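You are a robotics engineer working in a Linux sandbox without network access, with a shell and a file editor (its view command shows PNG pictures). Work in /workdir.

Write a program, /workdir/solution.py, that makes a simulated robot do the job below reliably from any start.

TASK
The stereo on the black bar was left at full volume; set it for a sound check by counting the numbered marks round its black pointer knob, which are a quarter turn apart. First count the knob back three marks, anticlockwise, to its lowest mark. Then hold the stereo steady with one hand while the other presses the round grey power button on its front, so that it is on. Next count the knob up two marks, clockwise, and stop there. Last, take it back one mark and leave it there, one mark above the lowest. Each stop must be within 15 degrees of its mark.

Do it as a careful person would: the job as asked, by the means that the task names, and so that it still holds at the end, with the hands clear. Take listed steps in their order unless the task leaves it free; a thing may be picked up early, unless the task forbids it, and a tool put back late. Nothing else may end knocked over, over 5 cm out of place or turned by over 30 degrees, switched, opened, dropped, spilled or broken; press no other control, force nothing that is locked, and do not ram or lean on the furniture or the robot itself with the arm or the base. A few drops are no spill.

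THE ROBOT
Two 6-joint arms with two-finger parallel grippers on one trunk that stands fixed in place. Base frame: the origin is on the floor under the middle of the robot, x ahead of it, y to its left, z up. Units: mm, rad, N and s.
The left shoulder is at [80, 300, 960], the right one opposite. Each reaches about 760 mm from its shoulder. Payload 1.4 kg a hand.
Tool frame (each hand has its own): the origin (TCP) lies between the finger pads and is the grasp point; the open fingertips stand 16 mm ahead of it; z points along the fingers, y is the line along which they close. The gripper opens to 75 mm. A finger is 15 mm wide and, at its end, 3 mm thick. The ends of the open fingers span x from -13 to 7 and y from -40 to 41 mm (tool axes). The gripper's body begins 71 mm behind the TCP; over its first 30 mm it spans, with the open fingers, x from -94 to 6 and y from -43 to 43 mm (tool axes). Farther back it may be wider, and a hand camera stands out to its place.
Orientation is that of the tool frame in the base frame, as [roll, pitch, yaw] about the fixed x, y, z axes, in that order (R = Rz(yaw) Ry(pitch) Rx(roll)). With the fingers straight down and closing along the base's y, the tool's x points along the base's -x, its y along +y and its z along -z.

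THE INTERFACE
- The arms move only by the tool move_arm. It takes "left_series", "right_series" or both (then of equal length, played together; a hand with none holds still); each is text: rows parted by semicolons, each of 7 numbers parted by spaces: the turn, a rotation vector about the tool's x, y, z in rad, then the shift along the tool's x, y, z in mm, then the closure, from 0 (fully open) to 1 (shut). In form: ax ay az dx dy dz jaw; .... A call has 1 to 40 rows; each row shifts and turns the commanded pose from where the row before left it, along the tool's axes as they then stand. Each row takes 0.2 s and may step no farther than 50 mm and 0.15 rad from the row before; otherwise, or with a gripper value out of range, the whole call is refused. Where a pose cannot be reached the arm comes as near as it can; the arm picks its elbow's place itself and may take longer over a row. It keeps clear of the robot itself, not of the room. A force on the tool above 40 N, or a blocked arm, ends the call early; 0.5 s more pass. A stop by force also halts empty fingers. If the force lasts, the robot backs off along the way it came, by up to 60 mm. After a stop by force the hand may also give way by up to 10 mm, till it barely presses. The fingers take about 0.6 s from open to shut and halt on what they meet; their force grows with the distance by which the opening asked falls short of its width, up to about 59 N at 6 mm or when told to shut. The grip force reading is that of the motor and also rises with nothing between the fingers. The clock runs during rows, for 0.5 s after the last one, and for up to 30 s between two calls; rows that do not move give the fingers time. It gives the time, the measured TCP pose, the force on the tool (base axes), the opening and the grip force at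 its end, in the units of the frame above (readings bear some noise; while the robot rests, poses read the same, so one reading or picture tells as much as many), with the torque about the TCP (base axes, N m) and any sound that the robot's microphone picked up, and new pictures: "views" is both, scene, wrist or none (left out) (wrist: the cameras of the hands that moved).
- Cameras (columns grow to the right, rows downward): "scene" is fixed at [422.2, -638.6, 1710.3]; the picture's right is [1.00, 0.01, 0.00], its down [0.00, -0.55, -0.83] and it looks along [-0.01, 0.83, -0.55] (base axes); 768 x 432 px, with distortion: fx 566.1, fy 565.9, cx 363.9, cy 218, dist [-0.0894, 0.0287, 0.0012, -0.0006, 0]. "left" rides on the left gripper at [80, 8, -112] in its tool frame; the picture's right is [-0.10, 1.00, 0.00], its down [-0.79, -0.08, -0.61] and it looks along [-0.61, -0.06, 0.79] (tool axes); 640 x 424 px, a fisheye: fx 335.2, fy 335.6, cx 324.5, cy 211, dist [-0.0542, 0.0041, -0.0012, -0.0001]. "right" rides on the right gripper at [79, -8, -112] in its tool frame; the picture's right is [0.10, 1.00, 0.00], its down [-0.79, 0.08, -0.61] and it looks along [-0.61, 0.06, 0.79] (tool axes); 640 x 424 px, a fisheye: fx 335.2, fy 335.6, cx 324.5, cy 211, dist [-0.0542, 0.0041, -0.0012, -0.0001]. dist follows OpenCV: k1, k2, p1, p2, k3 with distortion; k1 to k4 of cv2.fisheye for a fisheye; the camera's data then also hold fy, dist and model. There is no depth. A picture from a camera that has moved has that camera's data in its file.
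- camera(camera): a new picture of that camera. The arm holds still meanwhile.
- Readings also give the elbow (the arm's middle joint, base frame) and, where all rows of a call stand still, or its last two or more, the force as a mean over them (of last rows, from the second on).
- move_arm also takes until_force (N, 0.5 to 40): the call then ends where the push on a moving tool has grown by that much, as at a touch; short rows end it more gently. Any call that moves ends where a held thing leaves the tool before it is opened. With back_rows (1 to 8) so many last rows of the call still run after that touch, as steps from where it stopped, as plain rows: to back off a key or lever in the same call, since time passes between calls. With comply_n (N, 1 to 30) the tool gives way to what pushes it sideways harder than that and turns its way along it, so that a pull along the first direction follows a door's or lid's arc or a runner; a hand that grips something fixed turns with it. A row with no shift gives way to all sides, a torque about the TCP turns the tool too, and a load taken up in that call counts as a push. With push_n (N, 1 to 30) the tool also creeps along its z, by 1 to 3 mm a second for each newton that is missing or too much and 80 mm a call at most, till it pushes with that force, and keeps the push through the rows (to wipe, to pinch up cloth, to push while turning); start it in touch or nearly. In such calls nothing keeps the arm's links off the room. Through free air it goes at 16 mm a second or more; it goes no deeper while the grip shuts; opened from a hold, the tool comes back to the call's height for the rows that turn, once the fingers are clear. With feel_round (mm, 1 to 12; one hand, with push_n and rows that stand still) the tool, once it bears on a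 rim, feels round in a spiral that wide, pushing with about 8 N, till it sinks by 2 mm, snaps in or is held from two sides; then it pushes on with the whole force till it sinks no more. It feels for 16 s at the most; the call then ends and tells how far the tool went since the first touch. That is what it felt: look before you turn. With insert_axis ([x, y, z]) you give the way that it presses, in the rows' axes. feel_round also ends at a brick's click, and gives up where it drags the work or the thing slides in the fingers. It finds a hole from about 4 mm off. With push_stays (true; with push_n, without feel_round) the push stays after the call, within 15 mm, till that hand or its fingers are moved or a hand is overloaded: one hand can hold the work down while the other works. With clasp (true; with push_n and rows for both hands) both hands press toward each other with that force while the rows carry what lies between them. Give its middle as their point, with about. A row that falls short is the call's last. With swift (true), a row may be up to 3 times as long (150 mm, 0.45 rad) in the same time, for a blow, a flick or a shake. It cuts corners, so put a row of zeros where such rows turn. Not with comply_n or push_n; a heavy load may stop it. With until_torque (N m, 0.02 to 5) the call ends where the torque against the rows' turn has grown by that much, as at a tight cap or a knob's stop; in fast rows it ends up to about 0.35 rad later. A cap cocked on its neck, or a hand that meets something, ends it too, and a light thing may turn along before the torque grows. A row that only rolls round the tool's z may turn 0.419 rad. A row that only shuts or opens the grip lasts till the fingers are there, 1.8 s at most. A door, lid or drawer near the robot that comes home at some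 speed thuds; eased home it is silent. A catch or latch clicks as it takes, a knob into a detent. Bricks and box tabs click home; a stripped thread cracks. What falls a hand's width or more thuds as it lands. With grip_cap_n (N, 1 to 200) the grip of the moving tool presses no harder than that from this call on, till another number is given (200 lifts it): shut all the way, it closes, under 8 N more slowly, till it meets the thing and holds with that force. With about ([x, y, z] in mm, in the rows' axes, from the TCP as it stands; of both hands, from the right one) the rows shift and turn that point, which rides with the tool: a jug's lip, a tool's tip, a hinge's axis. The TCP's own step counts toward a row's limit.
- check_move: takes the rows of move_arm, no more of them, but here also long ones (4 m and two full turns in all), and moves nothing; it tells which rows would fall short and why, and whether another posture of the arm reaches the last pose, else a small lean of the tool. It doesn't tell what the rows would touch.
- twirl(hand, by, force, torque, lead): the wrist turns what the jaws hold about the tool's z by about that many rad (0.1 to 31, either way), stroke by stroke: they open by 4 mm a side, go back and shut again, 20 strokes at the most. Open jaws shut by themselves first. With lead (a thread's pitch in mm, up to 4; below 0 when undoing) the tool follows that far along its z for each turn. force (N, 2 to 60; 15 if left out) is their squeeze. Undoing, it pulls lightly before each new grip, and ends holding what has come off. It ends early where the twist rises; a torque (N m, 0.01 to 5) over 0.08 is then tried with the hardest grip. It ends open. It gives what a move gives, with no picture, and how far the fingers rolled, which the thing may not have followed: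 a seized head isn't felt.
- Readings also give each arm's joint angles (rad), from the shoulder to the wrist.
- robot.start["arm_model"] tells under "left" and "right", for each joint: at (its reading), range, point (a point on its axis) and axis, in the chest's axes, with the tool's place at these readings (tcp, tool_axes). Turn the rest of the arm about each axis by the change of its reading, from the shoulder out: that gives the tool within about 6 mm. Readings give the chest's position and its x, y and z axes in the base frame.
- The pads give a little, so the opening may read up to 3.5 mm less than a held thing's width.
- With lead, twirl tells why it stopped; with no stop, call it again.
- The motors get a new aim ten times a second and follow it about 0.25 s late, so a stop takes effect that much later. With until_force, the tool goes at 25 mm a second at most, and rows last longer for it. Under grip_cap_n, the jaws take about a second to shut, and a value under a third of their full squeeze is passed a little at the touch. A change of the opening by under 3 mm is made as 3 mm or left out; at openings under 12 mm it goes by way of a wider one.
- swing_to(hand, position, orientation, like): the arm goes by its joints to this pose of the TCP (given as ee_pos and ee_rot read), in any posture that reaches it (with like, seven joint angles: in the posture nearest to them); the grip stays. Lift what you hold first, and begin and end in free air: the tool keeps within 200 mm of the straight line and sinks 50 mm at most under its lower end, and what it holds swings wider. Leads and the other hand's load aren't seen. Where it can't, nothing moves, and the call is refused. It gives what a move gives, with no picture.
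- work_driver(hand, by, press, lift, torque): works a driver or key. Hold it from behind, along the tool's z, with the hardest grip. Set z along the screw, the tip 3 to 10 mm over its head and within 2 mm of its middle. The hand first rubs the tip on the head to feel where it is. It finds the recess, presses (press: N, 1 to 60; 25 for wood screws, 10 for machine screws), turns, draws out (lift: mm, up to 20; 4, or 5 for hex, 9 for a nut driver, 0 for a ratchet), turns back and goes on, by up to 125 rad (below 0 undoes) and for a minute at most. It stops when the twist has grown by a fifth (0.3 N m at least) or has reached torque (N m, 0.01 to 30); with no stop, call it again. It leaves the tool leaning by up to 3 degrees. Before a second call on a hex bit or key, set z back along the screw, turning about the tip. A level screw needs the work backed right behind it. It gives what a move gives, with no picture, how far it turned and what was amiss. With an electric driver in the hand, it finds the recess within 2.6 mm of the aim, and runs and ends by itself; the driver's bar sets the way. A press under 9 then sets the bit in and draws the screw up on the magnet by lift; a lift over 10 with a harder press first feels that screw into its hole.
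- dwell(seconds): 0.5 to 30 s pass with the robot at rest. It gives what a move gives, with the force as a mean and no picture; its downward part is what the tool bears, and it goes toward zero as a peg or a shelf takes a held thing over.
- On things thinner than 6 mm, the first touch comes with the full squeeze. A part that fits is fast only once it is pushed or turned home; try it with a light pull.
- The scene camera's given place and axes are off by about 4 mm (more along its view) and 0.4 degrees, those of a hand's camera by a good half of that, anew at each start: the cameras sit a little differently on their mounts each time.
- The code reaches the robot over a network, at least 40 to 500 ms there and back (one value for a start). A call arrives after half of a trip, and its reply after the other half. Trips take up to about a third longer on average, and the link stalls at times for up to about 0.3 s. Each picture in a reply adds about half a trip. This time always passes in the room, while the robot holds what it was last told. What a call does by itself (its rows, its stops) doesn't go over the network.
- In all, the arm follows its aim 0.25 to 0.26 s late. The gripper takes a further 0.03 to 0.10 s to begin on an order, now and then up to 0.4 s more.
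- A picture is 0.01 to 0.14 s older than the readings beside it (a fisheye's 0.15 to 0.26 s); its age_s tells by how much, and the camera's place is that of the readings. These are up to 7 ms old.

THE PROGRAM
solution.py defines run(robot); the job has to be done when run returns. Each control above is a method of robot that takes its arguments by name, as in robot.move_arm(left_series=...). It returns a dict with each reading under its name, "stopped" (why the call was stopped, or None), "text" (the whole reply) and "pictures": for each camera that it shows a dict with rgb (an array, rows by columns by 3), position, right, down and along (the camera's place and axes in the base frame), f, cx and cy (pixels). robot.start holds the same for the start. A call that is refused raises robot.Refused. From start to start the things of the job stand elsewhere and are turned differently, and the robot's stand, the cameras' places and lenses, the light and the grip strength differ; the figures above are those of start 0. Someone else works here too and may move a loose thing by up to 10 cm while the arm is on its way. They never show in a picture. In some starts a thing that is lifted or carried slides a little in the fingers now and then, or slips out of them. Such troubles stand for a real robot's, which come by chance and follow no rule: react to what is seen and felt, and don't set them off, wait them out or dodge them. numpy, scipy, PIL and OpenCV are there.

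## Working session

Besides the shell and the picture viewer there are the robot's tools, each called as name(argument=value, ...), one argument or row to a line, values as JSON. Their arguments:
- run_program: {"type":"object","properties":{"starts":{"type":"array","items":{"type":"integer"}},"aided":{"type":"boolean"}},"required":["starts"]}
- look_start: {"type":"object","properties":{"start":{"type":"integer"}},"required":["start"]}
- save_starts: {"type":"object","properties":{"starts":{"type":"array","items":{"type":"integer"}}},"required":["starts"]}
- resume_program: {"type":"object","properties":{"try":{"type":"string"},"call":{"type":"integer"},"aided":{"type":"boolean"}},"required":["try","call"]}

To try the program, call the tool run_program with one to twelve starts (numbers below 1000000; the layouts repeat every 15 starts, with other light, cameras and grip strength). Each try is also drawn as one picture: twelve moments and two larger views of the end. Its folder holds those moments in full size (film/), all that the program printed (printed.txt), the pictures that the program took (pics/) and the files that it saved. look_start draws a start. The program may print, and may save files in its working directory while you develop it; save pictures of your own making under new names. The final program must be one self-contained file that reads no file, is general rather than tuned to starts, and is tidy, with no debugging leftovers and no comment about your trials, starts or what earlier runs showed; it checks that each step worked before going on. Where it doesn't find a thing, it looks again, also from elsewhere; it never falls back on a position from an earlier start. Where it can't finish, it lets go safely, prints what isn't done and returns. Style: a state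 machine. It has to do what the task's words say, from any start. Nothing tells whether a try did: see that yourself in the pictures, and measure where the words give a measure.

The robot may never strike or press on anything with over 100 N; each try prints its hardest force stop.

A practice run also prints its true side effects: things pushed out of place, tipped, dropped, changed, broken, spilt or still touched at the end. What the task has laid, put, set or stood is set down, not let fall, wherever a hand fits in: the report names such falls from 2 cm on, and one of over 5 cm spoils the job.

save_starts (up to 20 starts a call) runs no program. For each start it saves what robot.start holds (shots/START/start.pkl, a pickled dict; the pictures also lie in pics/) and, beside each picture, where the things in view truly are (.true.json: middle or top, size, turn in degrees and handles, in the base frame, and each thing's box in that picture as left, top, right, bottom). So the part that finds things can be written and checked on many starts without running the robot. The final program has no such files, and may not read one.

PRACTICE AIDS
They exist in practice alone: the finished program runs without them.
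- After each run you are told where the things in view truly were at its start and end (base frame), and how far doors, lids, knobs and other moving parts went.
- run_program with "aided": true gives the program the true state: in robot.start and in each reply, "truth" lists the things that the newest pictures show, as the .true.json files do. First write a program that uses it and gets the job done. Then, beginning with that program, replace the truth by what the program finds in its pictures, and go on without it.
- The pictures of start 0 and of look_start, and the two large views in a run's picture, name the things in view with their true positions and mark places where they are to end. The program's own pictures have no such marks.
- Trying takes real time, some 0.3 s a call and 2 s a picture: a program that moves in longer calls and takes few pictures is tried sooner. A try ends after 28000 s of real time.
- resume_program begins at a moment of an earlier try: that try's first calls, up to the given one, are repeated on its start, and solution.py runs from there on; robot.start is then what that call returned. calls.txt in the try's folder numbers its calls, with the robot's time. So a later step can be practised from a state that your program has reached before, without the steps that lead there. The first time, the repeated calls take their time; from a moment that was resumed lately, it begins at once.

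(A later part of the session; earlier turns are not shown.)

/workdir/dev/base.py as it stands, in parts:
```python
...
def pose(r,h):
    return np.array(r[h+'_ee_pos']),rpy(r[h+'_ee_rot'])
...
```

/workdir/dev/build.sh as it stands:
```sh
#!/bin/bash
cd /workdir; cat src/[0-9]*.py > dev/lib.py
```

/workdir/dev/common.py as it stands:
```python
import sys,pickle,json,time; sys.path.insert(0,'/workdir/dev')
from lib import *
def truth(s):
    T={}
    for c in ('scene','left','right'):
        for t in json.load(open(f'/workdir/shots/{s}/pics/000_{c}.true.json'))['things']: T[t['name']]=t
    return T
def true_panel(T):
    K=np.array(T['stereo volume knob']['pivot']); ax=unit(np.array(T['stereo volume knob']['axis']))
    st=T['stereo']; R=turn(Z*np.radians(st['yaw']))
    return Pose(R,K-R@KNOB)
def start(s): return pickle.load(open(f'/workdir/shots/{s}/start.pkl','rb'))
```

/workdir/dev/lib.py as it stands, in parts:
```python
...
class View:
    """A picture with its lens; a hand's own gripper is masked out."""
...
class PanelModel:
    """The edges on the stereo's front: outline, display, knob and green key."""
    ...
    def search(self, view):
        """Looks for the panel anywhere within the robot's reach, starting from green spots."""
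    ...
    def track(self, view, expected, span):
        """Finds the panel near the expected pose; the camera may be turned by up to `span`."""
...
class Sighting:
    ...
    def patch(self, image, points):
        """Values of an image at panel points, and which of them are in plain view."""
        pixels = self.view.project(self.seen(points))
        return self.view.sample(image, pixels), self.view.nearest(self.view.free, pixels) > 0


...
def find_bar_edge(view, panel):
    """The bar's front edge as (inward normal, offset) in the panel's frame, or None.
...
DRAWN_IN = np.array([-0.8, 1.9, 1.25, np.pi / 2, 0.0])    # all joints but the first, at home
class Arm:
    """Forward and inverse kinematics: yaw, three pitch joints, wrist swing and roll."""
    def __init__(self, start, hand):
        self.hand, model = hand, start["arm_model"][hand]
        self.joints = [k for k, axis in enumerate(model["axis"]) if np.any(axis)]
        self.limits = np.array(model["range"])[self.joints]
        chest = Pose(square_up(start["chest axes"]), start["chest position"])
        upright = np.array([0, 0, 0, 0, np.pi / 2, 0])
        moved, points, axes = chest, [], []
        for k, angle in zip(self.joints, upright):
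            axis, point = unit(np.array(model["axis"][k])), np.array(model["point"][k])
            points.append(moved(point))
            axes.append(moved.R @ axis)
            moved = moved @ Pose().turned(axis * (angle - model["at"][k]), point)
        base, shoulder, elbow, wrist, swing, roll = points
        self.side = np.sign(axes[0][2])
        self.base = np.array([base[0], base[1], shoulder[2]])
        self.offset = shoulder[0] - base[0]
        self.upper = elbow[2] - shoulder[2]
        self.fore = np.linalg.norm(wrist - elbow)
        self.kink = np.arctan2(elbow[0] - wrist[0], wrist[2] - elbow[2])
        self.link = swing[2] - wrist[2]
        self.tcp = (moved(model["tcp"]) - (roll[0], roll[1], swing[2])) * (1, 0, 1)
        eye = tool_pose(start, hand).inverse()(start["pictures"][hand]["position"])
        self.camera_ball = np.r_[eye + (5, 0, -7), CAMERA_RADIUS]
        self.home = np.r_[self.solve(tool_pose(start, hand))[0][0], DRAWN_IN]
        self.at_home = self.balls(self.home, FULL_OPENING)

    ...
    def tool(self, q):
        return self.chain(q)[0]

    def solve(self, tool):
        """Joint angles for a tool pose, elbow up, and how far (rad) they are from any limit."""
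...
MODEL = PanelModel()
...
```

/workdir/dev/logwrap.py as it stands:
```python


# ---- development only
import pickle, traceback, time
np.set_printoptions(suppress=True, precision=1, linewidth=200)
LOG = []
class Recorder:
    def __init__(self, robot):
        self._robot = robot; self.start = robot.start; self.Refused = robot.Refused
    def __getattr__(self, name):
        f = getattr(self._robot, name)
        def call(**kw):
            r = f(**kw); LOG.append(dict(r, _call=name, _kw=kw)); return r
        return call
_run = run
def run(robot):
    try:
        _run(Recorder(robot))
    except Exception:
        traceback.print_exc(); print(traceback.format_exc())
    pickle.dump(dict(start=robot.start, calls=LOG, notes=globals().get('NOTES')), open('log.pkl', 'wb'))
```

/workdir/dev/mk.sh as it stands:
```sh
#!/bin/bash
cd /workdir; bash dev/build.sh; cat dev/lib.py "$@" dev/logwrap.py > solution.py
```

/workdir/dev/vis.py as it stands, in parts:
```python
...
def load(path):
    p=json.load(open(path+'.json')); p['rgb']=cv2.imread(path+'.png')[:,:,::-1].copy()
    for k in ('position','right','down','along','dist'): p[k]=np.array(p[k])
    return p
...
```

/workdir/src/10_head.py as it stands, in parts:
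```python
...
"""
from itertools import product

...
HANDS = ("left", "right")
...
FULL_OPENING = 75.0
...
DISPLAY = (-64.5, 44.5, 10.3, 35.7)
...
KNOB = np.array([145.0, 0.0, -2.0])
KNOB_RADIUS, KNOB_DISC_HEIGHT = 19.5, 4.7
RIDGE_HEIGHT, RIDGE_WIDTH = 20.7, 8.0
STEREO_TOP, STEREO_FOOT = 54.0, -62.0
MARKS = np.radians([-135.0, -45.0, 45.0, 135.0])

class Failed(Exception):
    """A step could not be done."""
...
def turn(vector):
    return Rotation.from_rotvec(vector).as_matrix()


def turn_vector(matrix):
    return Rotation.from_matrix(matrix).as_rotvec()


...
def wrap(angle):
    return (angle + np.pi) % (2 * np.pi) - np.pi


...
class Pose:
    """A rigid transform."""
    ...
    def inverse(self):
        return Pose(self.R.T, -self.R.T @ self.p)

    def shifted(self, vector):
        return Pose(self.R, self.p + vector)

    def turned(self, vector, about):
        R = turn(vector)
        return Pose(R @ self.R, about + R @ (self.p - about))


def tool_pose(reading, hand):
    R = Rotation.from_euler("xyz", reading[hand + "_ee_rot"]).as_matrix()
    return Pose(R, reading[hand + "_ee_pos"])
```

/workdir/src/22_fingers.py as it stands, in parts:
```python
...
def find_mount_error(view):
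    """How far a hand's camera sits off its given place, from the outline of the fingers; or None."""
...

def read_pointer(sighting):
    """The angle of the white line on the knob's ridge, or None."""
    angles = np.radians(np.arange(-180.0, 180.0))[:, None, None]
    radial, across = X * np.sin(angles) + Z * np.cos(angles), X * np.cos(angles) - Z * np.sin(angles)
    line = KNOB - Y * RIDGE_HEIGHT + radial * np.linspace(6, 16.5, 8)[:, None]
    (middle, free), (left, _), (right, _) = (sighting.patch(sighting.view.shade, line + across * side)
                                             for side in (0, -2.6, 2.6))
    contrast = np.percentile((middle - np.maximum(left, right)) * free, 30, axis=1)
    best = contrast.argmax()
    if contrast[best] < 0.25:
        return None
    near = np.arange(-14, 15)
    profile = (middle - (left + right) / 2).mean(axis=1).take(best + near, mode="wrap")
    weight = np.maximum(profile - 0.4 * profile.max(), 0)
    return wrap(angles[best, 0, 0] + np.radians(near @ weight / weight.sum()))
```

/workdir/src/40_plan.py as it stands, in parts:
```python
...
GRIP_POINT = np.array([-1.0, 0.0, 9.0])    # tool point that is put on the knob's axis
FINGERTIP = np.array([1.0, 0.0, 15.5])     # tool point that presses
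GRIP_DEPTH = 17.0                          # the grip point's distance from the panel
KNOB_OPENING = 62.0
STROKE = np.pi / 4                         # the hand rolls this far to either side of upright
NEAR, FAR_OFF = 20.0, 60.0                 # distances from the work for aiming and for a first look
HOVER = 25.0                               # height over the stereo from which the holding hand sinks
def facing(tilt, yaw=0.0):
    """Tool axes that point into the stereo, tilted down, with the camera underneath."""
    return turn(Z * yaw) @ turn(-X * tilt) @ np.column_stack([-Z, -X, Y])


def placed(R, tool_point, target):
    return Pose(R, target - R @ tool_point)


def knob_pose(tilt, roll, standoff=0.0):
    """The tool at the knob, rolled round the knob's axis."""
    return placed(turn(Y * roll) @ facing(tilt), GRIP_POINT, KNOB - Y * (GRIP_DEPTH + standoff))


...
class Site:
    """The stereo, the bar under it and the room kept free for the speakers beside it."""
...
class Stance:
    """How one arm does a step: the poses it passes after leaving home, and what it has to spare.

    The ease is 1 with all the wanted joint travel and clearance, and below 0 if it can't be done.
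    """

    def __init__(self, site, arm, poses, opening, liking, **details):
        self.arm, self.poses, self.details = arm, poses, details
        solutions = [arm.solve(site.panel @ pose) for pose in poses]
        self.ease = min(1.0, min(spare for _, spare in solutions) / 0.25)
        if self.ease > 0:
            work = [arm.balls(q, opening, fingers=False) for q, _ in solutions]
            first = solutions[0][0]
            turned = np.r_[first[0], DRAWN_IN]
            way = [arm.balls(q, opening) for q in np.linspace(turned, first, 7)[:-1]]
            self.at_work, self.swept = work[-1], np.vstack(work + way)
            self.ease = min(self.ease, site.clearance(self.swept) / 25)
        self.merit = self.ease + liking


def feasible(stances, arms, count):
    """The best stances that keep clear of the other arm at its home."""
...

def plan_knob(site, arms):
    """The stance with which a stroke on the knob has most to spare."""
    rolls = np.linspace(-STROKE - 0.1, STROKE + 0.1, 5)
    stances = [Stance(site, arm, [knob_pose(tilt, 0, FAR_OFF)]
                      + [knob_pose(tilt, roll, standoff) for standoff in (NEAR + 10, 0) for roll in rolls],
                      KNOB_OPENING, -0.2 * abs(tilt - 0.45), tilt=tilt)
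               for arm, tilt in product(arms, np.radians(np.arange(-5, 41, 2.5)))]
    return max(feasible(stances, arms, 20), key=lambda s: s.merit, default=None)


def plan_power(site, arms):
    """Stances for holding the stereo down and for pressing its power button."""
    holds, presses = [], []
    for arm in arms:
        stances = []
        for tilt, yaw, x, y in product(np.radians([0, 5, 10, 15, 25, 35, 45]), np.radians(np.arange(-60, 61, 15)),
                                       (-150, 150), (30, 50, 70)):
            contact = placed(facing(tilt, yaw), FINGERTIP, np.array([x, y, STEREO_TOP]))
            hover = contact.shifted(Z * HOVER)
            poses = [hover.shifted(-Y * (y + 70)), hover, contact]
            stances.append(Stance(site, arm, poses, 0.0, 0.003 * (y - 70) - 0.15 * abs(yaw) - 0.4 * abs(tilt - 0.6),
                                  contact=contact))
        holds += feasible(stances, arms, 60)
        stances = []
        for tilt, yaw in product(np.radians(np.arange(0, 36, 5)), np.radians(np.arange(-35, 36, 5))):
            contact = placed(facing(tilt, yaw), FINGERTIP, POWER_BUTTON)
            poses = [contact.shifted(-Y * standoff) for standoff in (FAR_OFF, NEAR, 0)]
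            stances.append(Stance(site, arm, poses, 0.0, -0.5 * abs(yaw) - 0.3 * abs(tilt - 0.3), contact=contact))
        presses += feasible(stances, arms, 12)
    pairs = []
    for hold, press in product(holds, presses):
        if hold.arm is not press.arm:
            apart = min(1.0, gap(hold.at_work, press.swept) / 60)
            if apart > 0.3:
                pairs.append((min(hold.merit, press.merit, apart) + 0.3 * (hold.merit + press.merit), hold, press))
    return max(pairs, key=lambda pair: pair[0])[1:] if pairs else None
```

View /workdir/start0/pics/000_scene.png

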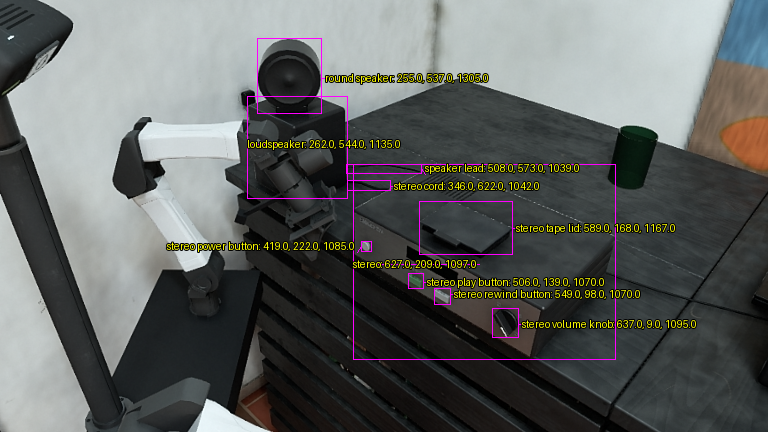

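```bash
cd /workdir && ls runs/009_start4 runs/010_start16; cat runs/009_start4/printed.txt | cut -c1-220; cat runs/010_start16/printed.txt | cut -c1-220; cat dev/t14.py
```

```text
runs/009_start4:
calls.txt
film
film.png
log.pkl
pics
printed.txt
solution.py

runs/010_start16:
calls.txt
film
film.png
log.pkl
pics
printed.txt
solution.py
mount [0.  2.3 1.7]
pointer 137.37367998719733
12 end: w 61.9 gf 0.0 F [-0.1  0.2  1.6] M [-0.04, -0.0, 0.03] err [ 0.  -0.1  4.5] [ 0.  -0.1  1.2] 
134.27251391556666
14 end: w 61.9 gf 0.1 F [-0.6  4.   1.6] M [-0.05, -0.05, -0.02] err [-1.5  2.8 -0.4] [-2.6  0.  -0.2] 
133.24410648283492
23 at knob: w 61.9 gf 0.1 F [0.8 4.9 0.2] M [-0.02, -0.02, 0.02] err [0.8 1.4 0.3] [ 0.6  0.2 -0. ] 
134.51795549512343
25 gripped: w 40.1 gf 17.4 F [0.8 5.3 0.5] M [-0.13, 0.0, 0.03] err [0.2 1.2 0.4] [ 0.1  0.3 -0. ] 
27 turned: w 40.1 gf 17.3 F [0.2 1.8 1.3] M [-0.18, 0.03, 0.06] err [ 0.6 -0.1 -0.8] [0.2 0.3 0.5] 
29 opened: w 62.1 gf 0.0 F [-0.3  0.4  1.2] M [-0.07, 0.06, 0.03] err [1.3 0.1 0.2] [0.2 0.2 0.2] 
pointer 42.84156681036733
38 at knob: w 62.1 gf 0.0 F [0.1 3.  0.7] M [-0.06, -0.0, 0.01] err [0.1 1.1 0.8] [0.6 0.2 0. ] 
43.68298883721689
40 gripped: w 7.9 gf 18.2 F [-1.  -0.4 -0.7] M [0.15, 0.03, -0.18] err [1.5 1.8 1.5] [ 0.7  0.3 -0.1] 
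42 turned: w 7.9 gf 18.2 F [1.1 2.1 0.9] M [-0.18, 0.04, -0.14] err [ 0.5 -0.  -0.9] [-0.1  0.3 -0.2] 
44 opened: w 61.6 gf 0.1 F [0.4 1.2 1.6] M [-0.0, 0.09, 0.04] err [ 0.9 -0.3 -3.1] [-0.6 -0.1 -0.1] 
pointer -43.85111961066074
51 at knob: w 61.6 gf 0.0 F [ 0.2 -1.8  0.7] M [-0.02, -0.02, 0.01] err [-0.7  0.5  1.1] [0.4 0.2 0.3] 
-44.9229870282329
53 gripped: w 40.0 gf 17.4 F [-0.7 -5.4  0.2] M [0.15, 0.0, -0.09] err [0.8 1.8 0.9] [0.5 0.1 0.1] 
55 turned: w 40.0 gf 16.8 F [ 1.3 -0.5  0.1] M [-0.15, 0.04, 0.02] err [ 0.3 -0.4 -0.9] [ 0.2  0.6 -0.1] 
57 opened: w 61.9 gf 0.0 F [ 2.8 -2.  -0.1] M [0.02, -0.02, 0.03] err [-1.1 -0.8 -1.5] [-0.4 -0.  -0. ] 
pointer -131.84452658868375
mount [ 0.4 -0.2 -0.2]
78 over top: w 0.0 gf 6.8 F [-0.2  7.2  2.3] M [-0.06, -0.04, 0.01] err [-2.5  0.6  7.8] [-0.3  0.3 -0. ] 
79 pushed: w 0.0 gf 6.4 F [-1.   4.4  6.9] M [0.14, -0.02, -0.01] err [-1.6  2.9  2.7] [ 9.1  2.3 -0.6] 
mount [-0.2  2.8  3.4]
93 before: w 0.0 gf 40.3 F [ 0.3 -1.5  0.6] M [-0.0, -0.01, -0.02] err [-0.7 -3.9 -0.9] [-0.2  0.2 -0.1] 
94 pressed: w 0.0 gf 41.2 F [ -3.4 -15.9  -1.1] M [0.4, -0.2, 0.03] err [-1.2  1.2 -3.2] [-2.1  1.3  0. ] ['heard: click']
94 holder: w 0.0 gf 6.8 F [-1.3  3.4  7.4] M [-0.32, -0.07, -0.09] err [-1.1  2.4  2.7] [11.4  2.7 -0.5] ['heard: click']
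95 after: w 0.0 gf 41.2 F [ -3.4 -16.2  -1.7] M [0.35, -0.19, 0.02] err [-1.2  1.2 -3.2] [-2.1  1.3  0. ] 
96 seen: w 0.0 gf 40.5 F [ -4.3 -15.7  -1.6] M [0.35, -0.24, 0.04] err [-1.5  0.5 -4. ] [-2.1  1.4  0.2] 
98 back: w 0.0 gf 40.5 F [1.9 3.1 0.9] M [-0.05, 0.05, -0.02] err [-1.3 18.8 -1.2] [ 1.3 -1.2  0.6] 
100 holder: w 0.0 gf 6.7 F [-0.1  3.4  6.7] M [-0.21, -0.05, -0.07] err [-1.2  2.1  3. ] [11.4  2.7 -0.4] 
101 lifted: w 0.0 gf 6.1 F [ 1.5 -6.8 -0.9] M [0.05, 0.04, 0.02] err [ -2.    6.3 -34.3] [-4.6 -0.8  0.1] 
17 over top: F [-0.7  0.4  2.3] err [-0.1 -0.4  7.7] [1.  0.1 0. ] K [None, None, None, 12, None, None] 
18 touch: F [-2.1  5.3  5. ] err [-0.5 -0.5  7.5] [1.6 0.3 0.1] K [None, None, None, 17, None, None] 
19 hold 5: F [-0.7  1.4  8.3] err [-2.3 -1.   4.6] [ 0.9 -0.1  0.5] K [None, 76, 86, 10, None, None] 
20 hold 10: F [-1.2  2.7 14.4] err [-3.3 -1.4  1. ] [ 0.3 -0.5  0.5] K [None, 82, 90, 11, None, None] 
21 seen: F [-2.3  2.8 13.9] err [-0.1 -0.6  7.9] [1.5 0.2 0.2] K [None, 76, 87, 10, None, None] 
35 before: F [ 0.6  2.3 -1.1] err [ 0.6 -6.2 -1.5] [ 0.2  0.2 -0. ] K [None, None, None, None, None, None] 
36 touch: F [-0.6 -5.1 -1.3] err [-0.1 -1.4  1.3] [-0.1 -0.   0. ] K [None, None, None, None, None, None] 
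37 press 3: F [-0.8 -6.7 -2. ] err [-0.4 -0.1  1.5] [-0.1 -0.1  0.2] K [None, None, None, 29, None, None] click
38 press 6: F [-0.2 -6.6 -1.9] err [-0.6  1.7  1.9] [ 0.2 -0.3  0. ] K [None, None, None, 18, None, None] 
39 press 10: F [-0.5 -8.   1.1] err [-1.1  2.2  2.2] [ 0.4 -0.4  0. ] K [None, None, None, 6, None, None] 
40 press 15: F [  0.4 -10.6   2.5] err [-1.2  2.7  2.2] [ 0.5 -0.5  0.2] K [72, 94, 6, 5, None, None] 
41 press 21: F [ -1.3 -21.3  -1.5] err [-1.7  3.4  2.6] [ 0.6 -0.5  0.2] K [66, 63, 87, 12, None, None] 
42 press 27: F [  0.2 -18.6   0.7] err [-3.2 12.1  7.8] [ 2.6 -1.4  0.7] K [74, 98, 53, 8, None, None] 
43 seen: F [  0.9 -20.1  -0.3] err [3.2 2.3 6.9] [ 1.8 -1.3  1. ] K [85, 81, 73, 10, None, None] 
44 unloaded: F [3.  8.1 2. ] err [ 7.1 -8.9 -0.7] [-0.9 -0.3  0.2] K [None, None, None, None, None, None] 
51 holder: F [-0.1  0.5 13.5] err [-1.5 -0.8  7.9] [1.4 0.2 0.6] K [None, 80, 86, 10, None, None] 
52 unloaded: F [-0.3  1.1  1.4] err [ 1.8 -0.6 14.7] [2.2 1.  0.2] K [None, None, None, 8, None, None] 
from common import *
np.set_printoptions(suppress=True,precision=2,linewidth=200)
E=pickle.load(open('edges.pkl','rb'))
def desc(st):
    c=st.details['contact']; z=c.R[:,2]
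    return '%s ease %.2f merit %.2f tilt %.0f yaw %.0f at %s'%(st.arm.hand,st.ease,st.merit,np.degrees(np.arcsin(-z[2])),np.degrees(np.arctan2(-z[0],z[1])),c(FINGERTIP).round())
for s in range(15):
    d=start(s); T=truth(s); P=true_panel(T); site=Site(P,E[s]); arms=[Arm(d,h) for h in HANDS]
    t=time.time(); k=plan_knob(site,arms); t1=time.time(); pr=plan_power(site,arms); t2=time.time()
    print(s,'knob',k and (k.arm.hand,round(k.ease,2),round(k.merit,2),round(np.degrees(k.details['tilt']),1)),round(t1-t,1),round(t2-t1,1))
    if pr: print('    hold',desc(pr[0]),'| press',desc(pr[1]),'| gap %.0f'%gap(pr[0].at_work,pr[1].swept))
```

```bash
cd /workdir/dev && cat > t26.py <<'EOF'
from common import *
import glob
np.set_printoptions(suppress=True,precision=2,linewidth=200)
def rect(s):
    xs,zs=np.meshgrid(np.arange(-80,60,0.5),np.arange(42,4,-0.5))
    pts=xs[...,None]*X+zs[...,None]*Z
    out=np.dstack([s.patch(s.view.rgb[...,c],pts)[0] for c in range(3)])
    free=s.patch(s.view.grey,pts)[1]
    out[~free]*=0.3; out[~free,0]+=60
    return out
ims=[]; keep=[]
for run,calls in (('009_start4',[7,25,91,96,98]),('010_start16',[29,35,43,48]),('010_start21',[29,35,43,48])):
    L=pickle.load(open(f'../runs/{run}/log.pkl','rb')); log=L['calls']
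    sc=[r for r in log if 'scene' in r.get('pictures',{})]
    for r in (sc[0],sc[-1]):
        v=View(r['pictures']['scene']); g=MODEL.search(v); print(run,'scene',g and g.matches)
        if r is sc[0]: P=v.camera@g.seen
        ims.append(rect(g)); keep.append((run,'scene',g))
    for i,r in enumerate(log):
        for name,p in r.get('pictures',{}).items():
            if name=='scene' or i<len(log)*0.45: continue
            T=tool_pose(r,name); v=View(p,T,r[name+'_width']); cam=T@v.mount
            s=MODEL.track(v,cam.inverse()@P,0.12)
            if s: im=rect(s); cv2.putText(im,f'{run[-3:]} {i+1}',(2,12),0,0.4,(255,255,0)); ims.append(im); keep.append((run,i+1,s))
while len(ims)%5: ims.append(ims[0]*0)
im=np.vstack([np.hstack(ims[i:i+5]) for i in range(0,len(ims),5)])
cv2.imwrite('m0.png',np.clip(im,0,255).astype(np.uint8)[...,::-1])
pickle.dump(keep,open('disp.pkl','wb'))
EOF
python t26.py
```

```text
009_start4 scene 204
009_start4 scene 151
010_start16 scene 208
010_start16 scene 181
010_start21 scene 205
010_start21 scene 185
```

View /workdir/dev/m0.png

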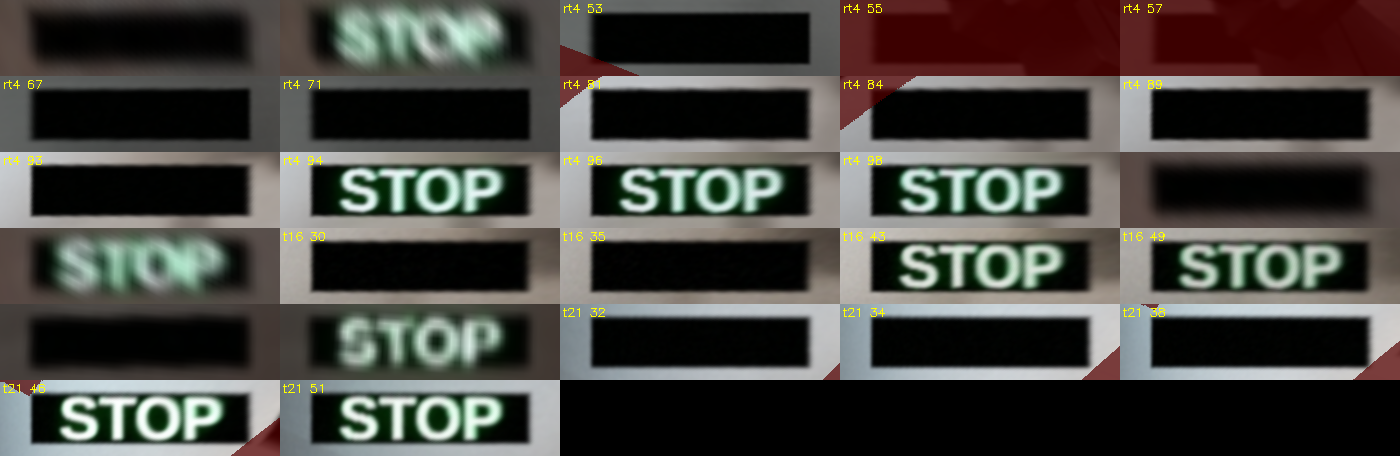

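```bash
cd /workdir && python - <<'EOF'
import re
p='src/22_fingers.py'; s=open(p).read()
s=s.replace('''def read_pointer(sighting):
    """The angle of the white line on the knob's ridge, or None."""''','''def read_pointer(sighting, expected):
    """The angle of the white line on the knob's ridge, up to a third of a turn from the expected; or None."""''')
s=s.replace('''    best = contrast.argmax()
    if contrast[best] < 0.25:''','''    contrast[np.abs(wrap(angles.ravel() - expected)) > 2 * np.pi / 3] = 0
    best = contrast.argmax()
    if contrast[best] < 0.25:''')
s=s.rstrip('\n')+'''


def display_is_lit(sighting):
    """Whether bright letters stand on the dark display, as they do when the stereo is on."""
    left, right, bottom, top = DISPLAY
    points = [(x, 0, z) for x in np.arange(left + 12, right - 12) for z in np.arange(bottom + 5, top - 4)]
    green, free = sighting.patch(sighting.view.rgb[..., 1], np.array(points))
    return free.mean() > 0.3 and np.ptp(np.percentile(green[free], (5, 90))) > 50


'''
open(p,'w').write(s)

p='src/40_plan.py'; s=open(p).read()
s=s.replace('''FINGERTIP = np.array([1.0, 0.0, 15.5])     # tool point that presses
''','''FINGERTIP = np.array([1.0, 0.0, 15.5])     # tool point that presses the button
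FINGER_EDGE = np.array([7.0, 0.0, 16.0])   # tool point that bears on the stereo's top
''')
s=s.replace("placed(facing(tilt, yaw), FINGERTIP, np.array([x, y, STEREO_TOP]))","placed(facing(tilt, yaw), FINGER_EDGE, np.array([x, y, STEREO_TOP]))")
s=s.replace('''    """How one arm does a step: the poses it passes after leaving home, and what it has to spare.

    The ease is 1 with all the wanted joint travel and clearance, and below 0 if it can't be done.
    """

    def __init__(self, site, arm, poses, opening, liking, **details):
        self.arm, self.poses, self.details = arm, poses, details
''','''    """How one arm does a step: the poses it passes after leaving home, and what it has to spare.

    `away` is the direction in which the hand comes off its work. The ease is 1 with
    all the wanted joint travel and clearance, and below 0 if the step can't be done.
    """

    def __init__(self, site, arm, tilt, poses, away, opening, liking):
        self.arm, self.tilt, self.poses, self.away = arm, tilt, poses, away
''')
s=s.replace('''def plan_knob(site, arms):
    """The stance with which a stroke on the knob has most to spare."""
    rolls = np.linspace(-STROKE - 0.1, STROKE + 0.1, 5)
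    stances = [Stance(site, arm, [knob_pose(tilt, 0, FAR_OFF)]
                      + [knob_pose(tilt, roll, standoff) for standoff in (NEAR + 10, 0) for roll in rolls],
                      KNOB_OPENING, -0.2 * abs(tilt - 0.45), tilt=tilt)
               for arm, tilt in product(arms, np.radians(np.arange(-5, 41, 2.5)))]
    return max(feasible(stances, arms, 20), key=lambda s: s.merit, default=None)


def plan_power(site, arms):
    """Stances for holding the stereo down and for pressing its power button."""
''','''def plan_knob(site, arms, best_tilt):
    """The stance with which a stroke on the knob has most to spare."""
    stances = []
    for arm, tilt in product(arms, np.radians(np.arange(-5, 41, 2.5))):
        poses = [knob_pose(tilt, 0, FAR_OFF)]
        poses += [knob_pose(tilt, roll, standoff)
                  for standoff in (NEAR + 10, 0) for roll in np.linspace(-MOST_ROLL, MOST_ROLL, 5)]
        stances.append(Stance(site, arm, tilt, poses, -Y, KNOB_OPENING, -0.2 * abs(tilt - best_tilt)))
    stances = feasible(stances, arms, 20)
    if not stances:
        raise Failed("neither arm has room to turn the knob")
    return max(stances, key=lambda s: s.merit)


def plan_power(site, arms, best_tilt):
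    """Stances for holding the stereo down and for pressing its power button."""
''')
s=s.replace('''            stances.append(Stance(site, arm, poses, 0.0, 0.003 * (y - 70) - 0.15 * abs(yaw) - 0.4 * abs(tilt - 0.6),
                                  contact=contact))
''','''            liking = 0.003 * (y - 70) - 0.15 * abs(yaw) - 0.4 * abs(tilt - best_tilt - 0.15)
            stances.append(Stance(site, arm, tilt, poses, Z, 0.0, liking))
''')
s=s.replace('''            stances.append(Stance(site, arm, poses, 0.0, -0.5 * abs(yaw) - 0.3 * abs(tilt - 0.3), contact=contact))
''','''            liking = -0.5 * abs(yaw) - 0.3 * abs(tilt - best_tilt + 0.15)
            stances.append(Stance(site, arm, tilt, poses, -Y, 0.0, liking))
''')
s=s.replace('''    return max(pairs, key=lambda pair: pair[0])[1:] if pairs else None
''','''    if not pairs:
        raise Failed("the arms have no room to hold the stereo and press its button")
    return max(pairs, key=lambda pair: pair[0])[1:]
''')
s=s.replace('''STROKE = np.pi / 4                         # the hand rolls this far to either side of upright
''','''MOST_ROLL = np.pi / 4 + 0.1                # the hand rolls up to this far to either side of upright
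''')
open(p,'w').write(s)
EOF
cat > src/50_hand.py <<'EOF'
# ------------------------------------------------------------------ motion

PLAY = np.array([2, 7.5, 5.5, 3.5, 2.5, 3]) / 1000    # rad by which friction lets a joint trail its command
STIFFNESS = np.array([80, 80, 80, 10, 10, 10])        # of the joints, N m per rad
GRIP_FORCE = 20
SIGHTING_OPENING = 44.0                               # both fingers then stand well in the camera's view
MODEL = PanelModel()


def difference(pose, other):
    """Distance and angle between two poses."""
    return np.linalg.norm(other.p - pose.p), np.linalg.norm(turn_vector(pose.R.T @ other.R))


def blend(pose, other, share):
    return Pose(pose.R @ turn(share * turn_vector(pose.R.T @ other.R)), pose.p + share * (other.p - pose.p))


class Hand:
    """Drives one arm by its readings and keeps track of the panel as its camera sees it.

    The readings are off by an amount that depends on the posture, so `panel`
    is where the panel appears to be in their terms, renewed with every look.
    """

    def __init__(self, robot, name):
        self.robot, self.name, self.arm = robot, name, Arm(robot.start, name)
        self.read(robot.start)
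        self.command, self.lead, self.load = self.q, np.zeros(6), np.zeros(6)
        self.opening = FULL_OPENING
        self.mount_error = np.zeros(3)
        self.panel = self.stance = None
        self.is_home = False

    def read(self, reply):
        self.reply = reply
        self.pose = tool_pose(reply, self.name)
        self.q = self.arm.solve(self.pose)[0]
        self.width = reply[self.name + "_width"]

    def place(self):
        """The tool's pose in the panel's frame."""
        return self.panel.inverse() @ self.pose

    def force(self):
        """The force on the tool along the panel's axes."""
        return self.reply[self.name + "_wrist_force"] @ self.panel.R

    def send(self, rows, **options):
        closure = 1 - self.opening / FULL_OPENING
        series = "; ".join(" ".join(f"{value:.5f}" for value in (*row, closure)) for row in rows)
        self.read(self.robot.move_arm(**{self.name + "_series": series}, **options))

    def wait(self, rows, **options):
        self.send(np.zeros((rows, 6)), **options)

    def set_opening(self, width):
        self.opening = width
        self.wait(2, grip_cap_n=GRIP_FORCE)

    def follow(self, path):
        """Moves through joint positions; each joint's command leads it by its play."""
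        rows, last, sag = [], self.q, self.command - self.lead - self.q
        for q in path:
            self.lead = np.clip(self.lead + 5 * (q - last), -PLAY, PLAY)
            command = q + sag + self.lead
            step = self.arm.tool(self.command).inverse() @ self.arm.tool(command)
            rows.append(np.r_[turn_vector(step.R), step.p])
            last, self.command = q, command
        for first in range(0, len(rows), 40):
            self.send(rows[first:first + 40])
            if self.reply["stopped"]:
                self.command, self.lead, self.load = self.q, np.zeros(6), np.zeros(6)
                raise Failed(f"the {self.name} arm was stopped: {self.reply['stopped']}")

    def joint_path(self, *stops):
        path, last = [], self.q
        for stop in stops:
            poses = [self.arm.tool(q) for q in np.linspace(last, stop, 9)]
            pace = np.max([difference(*pair) for pair in zip(poses, poses[1:])], axis=0) / (25, 0.08)
            path += list(np.linspace(last, stop, int(8 * pace.max()) + 2)[1:])
            last = stop
        return path

    def straight_path(self, *stops, step=10.0):
        path, last = [], self.pose
        for stop in stops:
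            count = int(np.max(np.divide(difference(last, stop), (step, 0.08)))) + 1
            path += [self.arm.solve(blend(last, stop, k / count))[0] for k in range(1, count + 1)]
            last = stop
        return path

    def glide(self, goal):
        """Goes straight to a pose in the panel's frame and makes up for what friction leaves."""
        for _ in range(4):
            distance, angle = difference(self.place(), goal)
            if distance < 1.2 and angle < 0.012:
                break
            self.follow(self.straight_path(self.panel @ goal))

    def touch(self, goal):
        """Goes slowly to a pose in the panel's frame, as far as what it meets allows."""
        self.follow(self.straight_path(self.panel @ goal, step=3.0))

    def push(self, force):
        """Makes the fingertips bear with a force (panel's axes) by winding up the soft joints."""
        tip = self.arm.tool(self.q)(FINGERTIP)
        levers = np.array([self.arm.tool(self.q + nudge)(FINGERTIP) - tip for nudge in np.eye(6) / 1000])
        load = levers @ self.panel.R @ force / STIFFNESS
        change, self.load = load - self.load, load
        self.follow(self.joint_path(*(self.q + share * change for share in (0.3, 0.6, 1.0))))

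    def photograph(self):
        self.wait(1, views="wrist")
        return View(self.reply["pictures"][self.name], self.pose, self.width, self.mount_error)

    def glance(self, span=0.05):
        """Takes a picture and fits the panel in it; gives the sighting or None."""
        view = self.photograph()
        camera = self.pose @ view.mount
        sighting = MODEL.track(view, camera.inverse() @ self.panel, span)
        if sighting:
            self.panel = camera @ sighting.seen
        return sighting

    def look(self, span=0.05):
        """Like a glance, but the panel has to be found."""
        sighting = self.glance(span) or self.glance(0.15)
        if not sighting:
            raise Failed(f"the {self.name} hand's camera doesn't find the stereo's front")
        return sighting

    def arrive(self, stance, panel):
        """Goes from home to the first pose of a stance and takes its bearings there."""
        self.stance, self.panel, self.is_home = stance, panel, False
        self.opening = SIGHTING_OPENING
        q = self.arm.solve(panel @ stance.poses[0])[0]
        self.follow(self.joint_path(np.r_[q[0], DRAWN_IN], q))
        error = find_mount_error(self.look(0.12).view)
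        if error is not None:
            self.mount_error = self.mount_error + error
        self.glide(stance.poses[0])
        return self.look()

    def withdraw(self):
        """Lets go, comes off the work and goes home."""
        if self.load.any():
            self.push(np.zeros(3))
        if self.stance:
            if self.width > self.opening + 3:
                self.set_opening(KNOB_OPENING)
            self.glide(self.place().shifted(self.stance.away * HOVER))
            self.follow(self.straight_path(self.panel @ self.stance.poses[0]))
            self.stance = None
        if not self.is_home:
            self.go_home()

    def go_home(self):
        """Draws the arm in; the closing swing also makes its commanded pose known exactly."""
        self.follow(self.joint_path(np.r_[self.q[0], DRAWN_IN]))
        home, like = self.arm.tool(self.arm.home), np.zeros(7)
        like[self.arm.joints] = self.arm.home
        try:
            self.read(self.robot.swing_to(hand=self.name, position=list(home.p), like=list(like),
                                          orientation=list(Rotation.from_matrix(home.R).as_euler("xyz"))))
            self.command, self.lead = self.arm.home, np.clip(self.arm.home - self.q, -PLAY, PLAY)
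        except self.robot.Refused:
            self.follow(self.joint_path(self.arm.home))
        self.is_home = True


EOF
cat > src/60_job.py <<'EOF'
# ----------------------------------------------------------------- the job

ON_MARK = np.radians(6.0)            # a stop that is farther from its mark is put right
SHORT_OF_END = np.radians(2.0)       # the lowest mark is the knob's end stop, which is not to be forced
HOLD_FORCE = 12.0
PRESS_FORCES = (2, 4, 6, 9, 12, 16, 20, 25)
BEST_TILTS = (0.45, 0.15, 0.7)       # after a failure the hand comes and looks from another angle
MOST_FAILURES = 6


class Knob:
    """Turns the knob from mark to mark with one hand."""

    def __init__(self, hand, pointer):
        self.hand, self.pointer = hand, pointer
        self.tilt, self.roll = hand.stance.tilt, 0.0
        hand.set_opening(KNOB_OPENING)

    def hover(self, roll):
        """Brings the open hand to a roll just in front of the knob and looks."""
        poses = [knob_pose(self.tilt, angle, NEAR) for angle in np.linspace(self.roll, roll, 9)]
        self.hand.follow(self.hand.straight_path(*(self.hand.panel @ pose for pose in poses)))
        self.roll = roll
        return self.hand.look()

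    def read(self):
        """Reads the pointer, from other sides too if it is hidden."""
        for roll in (self.roll, 0.0, -np.pi / 4, np.pi / 4):
            angle = read_pointer(self.hover(roll), self.pointer)
            if angle is not None:
                self.pointer = angle
                return
        raise Failed("the knob's pointer can't be seen")

    def count_to(self, mark):
        """Takes the pointer to a mark, with one stroke for each mark on the way."""
        aims = MARKS + (SHORT_OF_END, 0, 0, -SHORT_OF_END)
        self.read()
        for _ in range(6):
            if abs(MARKS[mark] - self.pointer) < ON_MARK:
                return
            way = aims[mark] - self.pointer
            steps = [step for step in aims - self.pointer if np.pi / 8 < step * np.sign(way) < abs(way)]
            self.stroke(min(steps, key=abs, default=way))
            self.read()
        raise Failed("the knob doesn't follow the hand")

    def stroke(self, angle):
        """Grips the ridge by its sides or its ends, turns it by up to a quarter turn and lets go."""
        hand = self.hand
        rolls = self.pointer + np.pi / 2 * np.arange(-2, 3)
        first = min(rolls[np.abs(rolls) <= MOST_ROLL], key=lambda roll: abs(roll + angle))
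        last = np.clip(first + angle, -MOST_ROLL, MOST_ROLL)

        # The panel's apparent place changes with the roll, so it is taken at both ends beforehand.
        if abs(last - self.roll) > 0.15:
            self.hover(last)
        at_last = hand.panel
        self.hover(first)
        drift = at_last @ hand.panel.inverse()

        for standoff in (NEAR / 2, 0.0):
            hand.glide(knob_pose(self.tilt, first, standoff))
            hand.look()
        hand.glide(knob_pose(self.tilt, first))
        hand.set_opening(0.0)
        if min(abs(hand.width - RIDGE_WIDTH), abs(hand.width - 2 * KNOB_RADIUS)) > 5:
            raise Failed("the fingers didn't close on the knob's ridge")
        hand.glance()

        held, panel = hand.place(), hand.panel
        hand.panel, self.roll = drift @ panel, last
        self.pointer += last - first
        hand.follow(hand.straight_path(*(blend(panel, hand.panel, share) @ held.turned(Y * (last - first) * share, KNOB)
                                         for share in np.linspace(0, 1, 9)[1:])))
        hand.set_opening(KNOB_OPENING)
        if hand.width < KNOB_OPENING - 5:
            raise Failed("the fingers didn't let go of the knob")


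class State(Enum):
    SURVEY = "finding the stereo"
    COUNT_DOWN = "counting the knob back to its lowest mark"
    HOLD = "holding the stereo steady"
    PRESS = "switching the stereo on"
    COUNT_UP = "counting the knob up two marks"
    TAKE_BACK = "taking the knob back one mark"
    CHECK = "checking the result with the hands clear"
    GIVE_UP = "letting go"
    DONE = "nothing"


STEPS = (State.COUNT_DOWN, State.HOLD, State.PRESS, State.COUNT_UP, State.TAKE_BACK, State.CHECK)


class Job:
    """The state machine. A state does its step, checks it and gives the next state.

    SURVEY clears the hands, finds the stereo and goes on with the step that is `due`.
    It comes before every approach and after every failure.
    """

    def __init__(self, robot):
        self.robot = robot
        self.hands = {name: Hand(robot, name) for name in HANDS}
        self.arms = [hand.arm for hand in self.hands.values()]
        self.due, self.failures = State.COUNT_DOWN, 0
        self.sighting = self.site = self.knob = self.press_stance = None

    def run(self):
        state = State.SURVEY
        while state is not State.DONE:
            try:
                state = getattr(self, state.name.lower())()
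            except (Failed, self.robot.Refused) as trouble:
                print(f"Trouble while {state.value}: {trouble}")
                self.failures += 1
                state = State.SURVEY if self.failures < MOST_FAILURES else State.GIVE_UP

    def after_survey(self, step):
        self.due = step
        return State.SURVEY

    def best_tilt(self):
        return BEST_TILTS[self.failures % len(BEST_TILTS)]

    def hands_in_leaving_order(self):
        """The hand that holds the stereo down leaves last."""
        return sorted(self.hands.values(), key=lambda hand: hand.stance.away[2] if hand.stance else 2)

    def views(self):
        """Pictures in which to seek the stereo: the scene's, then those of the hands."""
        for _ in range(2):
            yield View(self.robot.camera(camera="scene")["pictures"]["scene"])
        for hand in self.hands.values():
            yield hand.photograph()

    def arrive(self, stance):
        hand = self.hands[stance.arm.hand]
        return hand, hand.arrive(stance, self.site.panel)

    def count_to(self, mark):
        if not (self.knob and self.knob.hand.stance):
            hand, _ = self.arrive(plan_knob(self.site, self.arms, self.best_tilt()))
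            self.knob = Knob(hand, self.knob.pointer if self.knob else MARKS[-1])
        self.knob.count_to(mark)

    def survey(self):
        for hand in self.hands_in_leaving_order():
            hand.withdraw()
        self.sighting = next(filter(None, map(MODEL.search, self.views())), None)
        if not self.sighting:
            raise Failed("no camera shows the stereo's front")
        view = self.sighting.view
        panel = view.camera @ self.sighting.seen
        panel = Pose(turn(Z * np.arctan2(panel.R[1, 0], panel.R[0, 0])), panel.p)
        self.site = Site(panel, find_bar_edge(view, panel) or (Y, -BAR_DEPTH))
        return self.due

    def count_down(self):
        self.count_to(0)
        return self.after_survey(State.HOLD)

    def hold(self):
        if display_is_lit(self.sighting):
            return self.after_survey(State.COUNT_UP)
        stance, self.press_stance = plan_power(self.site, self.arms, self.best_tilt())
        hand, _ = self.arrive(stance)
        _, hover, contact = stance.poses
        hand.set_opening(0.0)
        hand.glide(hover)
        hand.glance()
        hand.glide(contact.shifted(Z * 8))
        hand.touch(contact)
        hand.push(-Z * HOLD_FORCE)
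        self.holder = hand
        self.check_hold()
        return State.PRESS

    def check_hold(self):
        hand = self.holder
        hand.wait(2)
        if hand.force()[2] < HOLD_FORCE / 3 or hand.place()(FINGER_EDGE)[2] < STEREO_TOP - 20:
            raise Failed("the hand doesn't bear on the stereo's top")

    def press(self):
        hand, sighting = self.arrive(self.press_stance)
        contact = self.press_stance.poses[-1]
        if not display_is_lit(sighting):
            hand.set_opening(0.0)
            for standoff in (NEAR, 8.0):
                hand.glide(contact.shifted(-Y * standoff))
                hand.look()
            hand.glide(contact.shifted(-Y * 6))
            self.check_hold()
            hand.touch(contact)
            for force in PRESS_FORCES:
                if "click" in str(hand.reply.get("heard")):
                    break
                hand.push(Y * force)
            hand.push(np.zeros(3))
            hand.glide(contact.shifted(-Y * NEAR))
            if not display_is_lit(hand.look()):
                raise Failed("the display stays dark")
        return self.after_survey(State.COUNT_UP)

    def count_up(self):
        self.count_to(2)
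        self.robot.dwell(seconds=1.0)
        self.due = State.TAKE_BACK
        return self.due

    def take_back(self):
        self.count_to(1)
        return self.after_survey(State.CHECK)

    def check(self):
        if not display_is_lit(self.sighting):
            print("Not done: the stereo is no longer on.")
        return State.DONE

    def give_up(self):
        for hand in self.hands_in_leaving_order():
            try:
                hand.withdraw()
            except (Failed, self.robot.Refused) as trouble:
                print(f"The {hand.name} hand is not clear: {trouble}")
        print("Not done: " + "; ".join(step.value for step in STEPS[STEPS.index(self.due):]) + ".")
        return State.DONE


def run(robot):
    Job(robot).run()
EOF
python - <<'EOF'
p='/workdir/src/10_head.py'; s=open(p).read()
s=s.replace("from itertools import product","from enum import Enum\nfrom itertools import product")
s=s.replace("MARKS = np","BAR_DEPTH = 220.0    # room allowed for the bar in front of the stereo where its edge isn't seen\nMARKS = np")
open(p,'w').write(s)
EOF
cat > dev/dbg.py <<'EOF'


# ---- development only
NOTES=[]
_rp=read_pointer
def read_pointer(s,e):
    a=_rp(s,e); NOTES.append((len(LOG),'pointer',np.degrees(e),None if a is None else np.degrees(a))); return a
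_gl=Hand.glance
def glance(self,span=0.05):
    old=self.place(); s=_gl(self,span); new=self.place()
    NOTES.append((len(LOG),'glance',self.name,s and (s.matches,round(s.share,2)),difference(old,new),new,self.panel,self.mount_error)); return s
Hand.glance=glance
_pu=Hand.push
def push(self,f):
    _pu(self,f); NOTES.append((len(LOG),'push',self.name,f,self.force(),self.place()(FINGERTIP),self.reply.get('heard')))
Hand.push=push
_ar=Hand.arrive
def arrive(self,st,P):
    NOTES.append((len(LOG),'arrive',self.name,np.degrees(st.tilt),st.ease,st.poses[-1],P)); return _ar(self,st,P)
Hand.arrive=arrive
EOF
bash dev/mk.sh dev/dbg.py && cd dev && cat > t27.py <<'EOF'
from common import *
np.set_printoptions(suppress=True,precision=1,linewidth=200)
keep=pickle.load(open('disp.pkl','rb'))
print([(k[1],bool(display_is_lit(k[2]))) for k in keep])
E=pickle.load(open('edges.pkl','rb'))
for s in range(15):
    d=start(s); T=truth(s); P=true_panel(T); site=Site(P,E[s]); arms=[Arm(d,h) for h in HANDS]
    t=time.time(); k=plan_knob(site,arms,0.45); t1=time.time(); h,p=plan_power(site,arms,0.45); t2=time.time()
    print(s,k.arm.hand,round(k.ease,2),np.degrees(k.tilt).round(),'|',h.arm.hand,round(h.ease,2),np.degrees(h.tilt).round(),h.poses[-1](FINGER_EDGE),'|',round(p.ease,2),np.degrees(p.tilt).round(),round(t1-t,1),round(t2-t1,1))
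EOF
python t27.py
```

```text
[('scene', False), ('scene', True), (53, False), (55, False), (57, False), (67, False), (71, False), (81, False), (84, False), (89, False), (93, False), (94, True), (96, True), (98, True), ('scene', False), ('scene', True), (30, False), (35, False), (43, True), (49, True), ('scene', False), ('scene', True), (32, False), (34, False), (38, False), (46, True), (51, True)]
0 right 1.0 15.0 | left 1.0 35.0 [-150.   70.   54.] | 1.0 10.0 0.1 0.6
1 right 1.0 20.0 | right 1.0 0.0 [150.  30.  54.] | 1.0 15.0 0.1 0.4
2 right 1.0 25.0 | right 1.0 15.0 [150.  70.  54.] | 1.0 15.0 0.1 0.8
3 right 1.0 25.0 | right 1.0 10.0 [150.  70.  54.] | 1.0 15.0 0.1 0.6
4 right 1.0 25.0 | right 1.0 5.0 [150.  50.  54.] | 1.0 15.0 0.1 0.7
5 right 1.0 25.0 | right 1.0 15.0 [150.  70.  54.] | 1.0 15.0 0.1 0.7
6 left 1.0 25.0 | right 1.0 25.0 [150.  70.  54.] | 0.89 0.0 0.1 0.3
7 right 1.0 12.0 | right 1.0 25.0 [150.  70.  54.] | 1.0 25.0 0.1 0.8
8 left 1.0 25.0 | right 1.0 25.0 [150.  70.  54.] | 0.85 0.0 0.1 0.3
9 right 1.0 2.0 | left 1.0 35.0 [-150.   70.   54.] | 1.0 10.0 0.0 0.5
10 right 1.0 25.0 | right 1.0 25.0 [150.  70.  54.] | 1.0 15.0 0.1 0.9
11 left 1.0 7.0 | right 1.0 25.0 [150.  70.  54.] | 0.72 0.0 0.0 0.4
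12 right 1.0 28.0 | right 1.0 25.0 [150.  70.  54.] | 1.0 30.0 0.1 0.7
13 right 1.0 25.0 | right 1.0 25.0 [150.  70.  54.] | 1.0 15.0 0.1 0.9
14 right 1.0 25.0 | right 1.0 25.0 [150.  70.  54.] | 1.0 15.0 0.1 0.8
```

run_program(
  starts=[100],
)

```text
start 100: the program crashed; ended at 357 s after 189 calls; force stops 0; side effects: none; picture: runs/011_start100/film.png
truly, at the start (base frame, mm): stereo volume knob middle [479.0, -105.0, 1095.0], turned to 270.0 degrees (shut 0.0, open 270.0); stereo middle [596.0, 58.0, 1097.0], turned -82.0 degrees; stereo power button middle [442.0, 198.0, 1085.0], slid to -0.0 (shut 0.0, open 3.0); stereo play button middle [458.0, 79.0, 1070.0], slid to -0.0 (shut 0.0, open 3.0); stereo rewind button middle [466.0, 20.0, 1070.0], slid to -0.0 (shut 0.0, open 3.0); taped carton middle [700.0, -450.0, 750.0], turned 0.0 degrees; bar gate door middle [502.0, 266.0, 494.0], turned to 0.0 degrees (shut 0.0, open 88.0); stereo tape lid middle [541.0, 50.0, 1167.0], turned to -0.0 degrees (shut 0.0, open 100.0); enamel cup middle [691.0, 243.0, 655.0], turned -4.0 degrees
truly, at the end (base frame, mm): stereo volume knob middle [480.0, -105.0, 1095.0], turned to 90.4 degrees (shut 0.0, open 270.0); stereo middle [596.0, 58.0, 1097.0], turned -82.0 degrees; stereo power button middle [442.0, 198.0, 1085.0], slid to -0.0 (shut 0.0, open 3.0); stereo play button middle [458.0, 79.0, 1070.0], slid to -0.0 (shut 0.0, open 3.0); stereo rewind button middle [466.0, 20.0, 1070.0], slid to -0.0 (shut 0.0, open 3.0); stereo tape lid middle [541.0, 50.0, 1167.0], turned to -0.0 degrees (shut 0.0, open 100.0)
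truly, parts that move: stereo volume knob turns from 0 (shut) to 270 (open) degrees: 270 at the start, 2.5 to 270 on the way, 90.4 at the end; stereo power button slides from 0 (shut) to 3 (open) mm: -0 at the start, -0 to 1.7 on the way, -0 at the end; stereo play button slides from 0 (shut) to 3 (open) mm: -0 at the start, -0 to -0 on the way, -0 at the end; stereo rewind button slides from 0 (shut) to 3 (open) mm: -0 at the start, -0 to -0 on the way, -0 at the end; bar gate door turns from 0 (shut) to 88 (open) degrees: 0 at the start, 0 to 0 on the way, 0 at the end; stereo tape lid turns from 0 (shut) to 100 (open) degrees: -0 at the start, -0 to -0 on the way, -0 at the end
Traceback (most recent call last):
  File "solution.py", line 1071, in run
    pickle.dump(dict(start=robot.start, calls=LOG, notes=globals().get('NOTES')), open('log.pkl', 'wb'))
    ~~~~~~~~~~~^^^^^^^^^^^^^^^^^^^^^^^^^^^^^^^^^^^^^^^^^^^^^^^^^^^^^^^^^^^^^^^^^^^^^^^^^^^^^^^^^^^^^^^^^
_pickle.PicklingError: Can't pickle <class '<run_path>.Pose'>: import of module '<run_path>' failed
```

```bash
cd /workdir && python - <<'EOF'
p='dev/logwrap.py'; s=open(p).read()
s=s.replace("notes=globals().get('NOTES'))","notes=[tuple((x.R,x.p) if isinstance(x,Pose) else x for x in n) for n in globals().get('NOTES',[])])")
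open(p,'w').write(s)
EOF
bash dev/mk.sh dev/dbg.py; cat runs/011_start100/printed.txt | head; head -50 runs/011_start100/calls.txt | cut -c1-150; df -h /workdir | tail -1; du -sh runs
```

```text
Traceback (most recent call last):
  File "solution.py", line 1071, in run
    pickle.dump(dict(start=robot.start, calls=LOG, notes=globals().get('NOTES')), open('log.pkl', 'wb'))
    ~~~~~~~~~~~^^^^^^^^^^^^^^^^^^^^^^^^^^^^^^^^^^^^^^^^^^^^^^^^^^^^^^^^^^^^^^^^^^^^^^^^^^^^^^^^^^^^^^^^^
_pickle.PicklingError: Can't pickle <class '<run_path>.Pose'>: import of module '<run_path>' failed
1 2.9 s move_arm
2 3.8 s swing_to
3 6.9 s move_arm
4 7.8 s swing_to
5 8.1 s camera
6 13.6 s move_arm
7 14.6 s move_arm
8 16.0 s move_arm
9 17.0 s move_arm
10 18.0 s move_arm
11 19.6 s move_arm
12 22.8 s move_arm
13 23.7 s move_arm
14 28.1 s move_arm
15 29.1 s move_arm
16 35.1 s move_arm
17 36.0 s move_arm
18 37.4 s move_arm
19 38.4 s move_arm
20 39.8 s move_arm
21 40.8 s move_arm
22 43.8 s move_arm
23 44.7 s move_arm
24 50.6 s move_arm
25 51.9 s move_arm
26 54.9 s move_arm
27 55.8 s move_arm
28 61.8 s move_arm
29 62.8 s move_arm
30 64.2 s move_arm
31 65.1 s move_arm
32 66.1 s move_arm
33 67.2 s move_arm
34 68.2 s move_arm
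35 69.1 s move_arm
36 70.1 s move_arm
37 75.6 s move_arm
38 76.5 s move_arm
39 82.3 s move_arm
40 83.9 s move_arm
41 86.8 s move_arm
42 87.8 s move_arm
43 93.8 s move_arm
44 94.7 s move_arm
45 96.1 s move_arm
46 97.1 s move_arm
47 98.0 s move_arm
48 99.2 s move_arm
49 100.2 s move_arm
50 101.1 s move_arm
/dev/vda        252G  3.0G   79G   4% /
543M	runs
```

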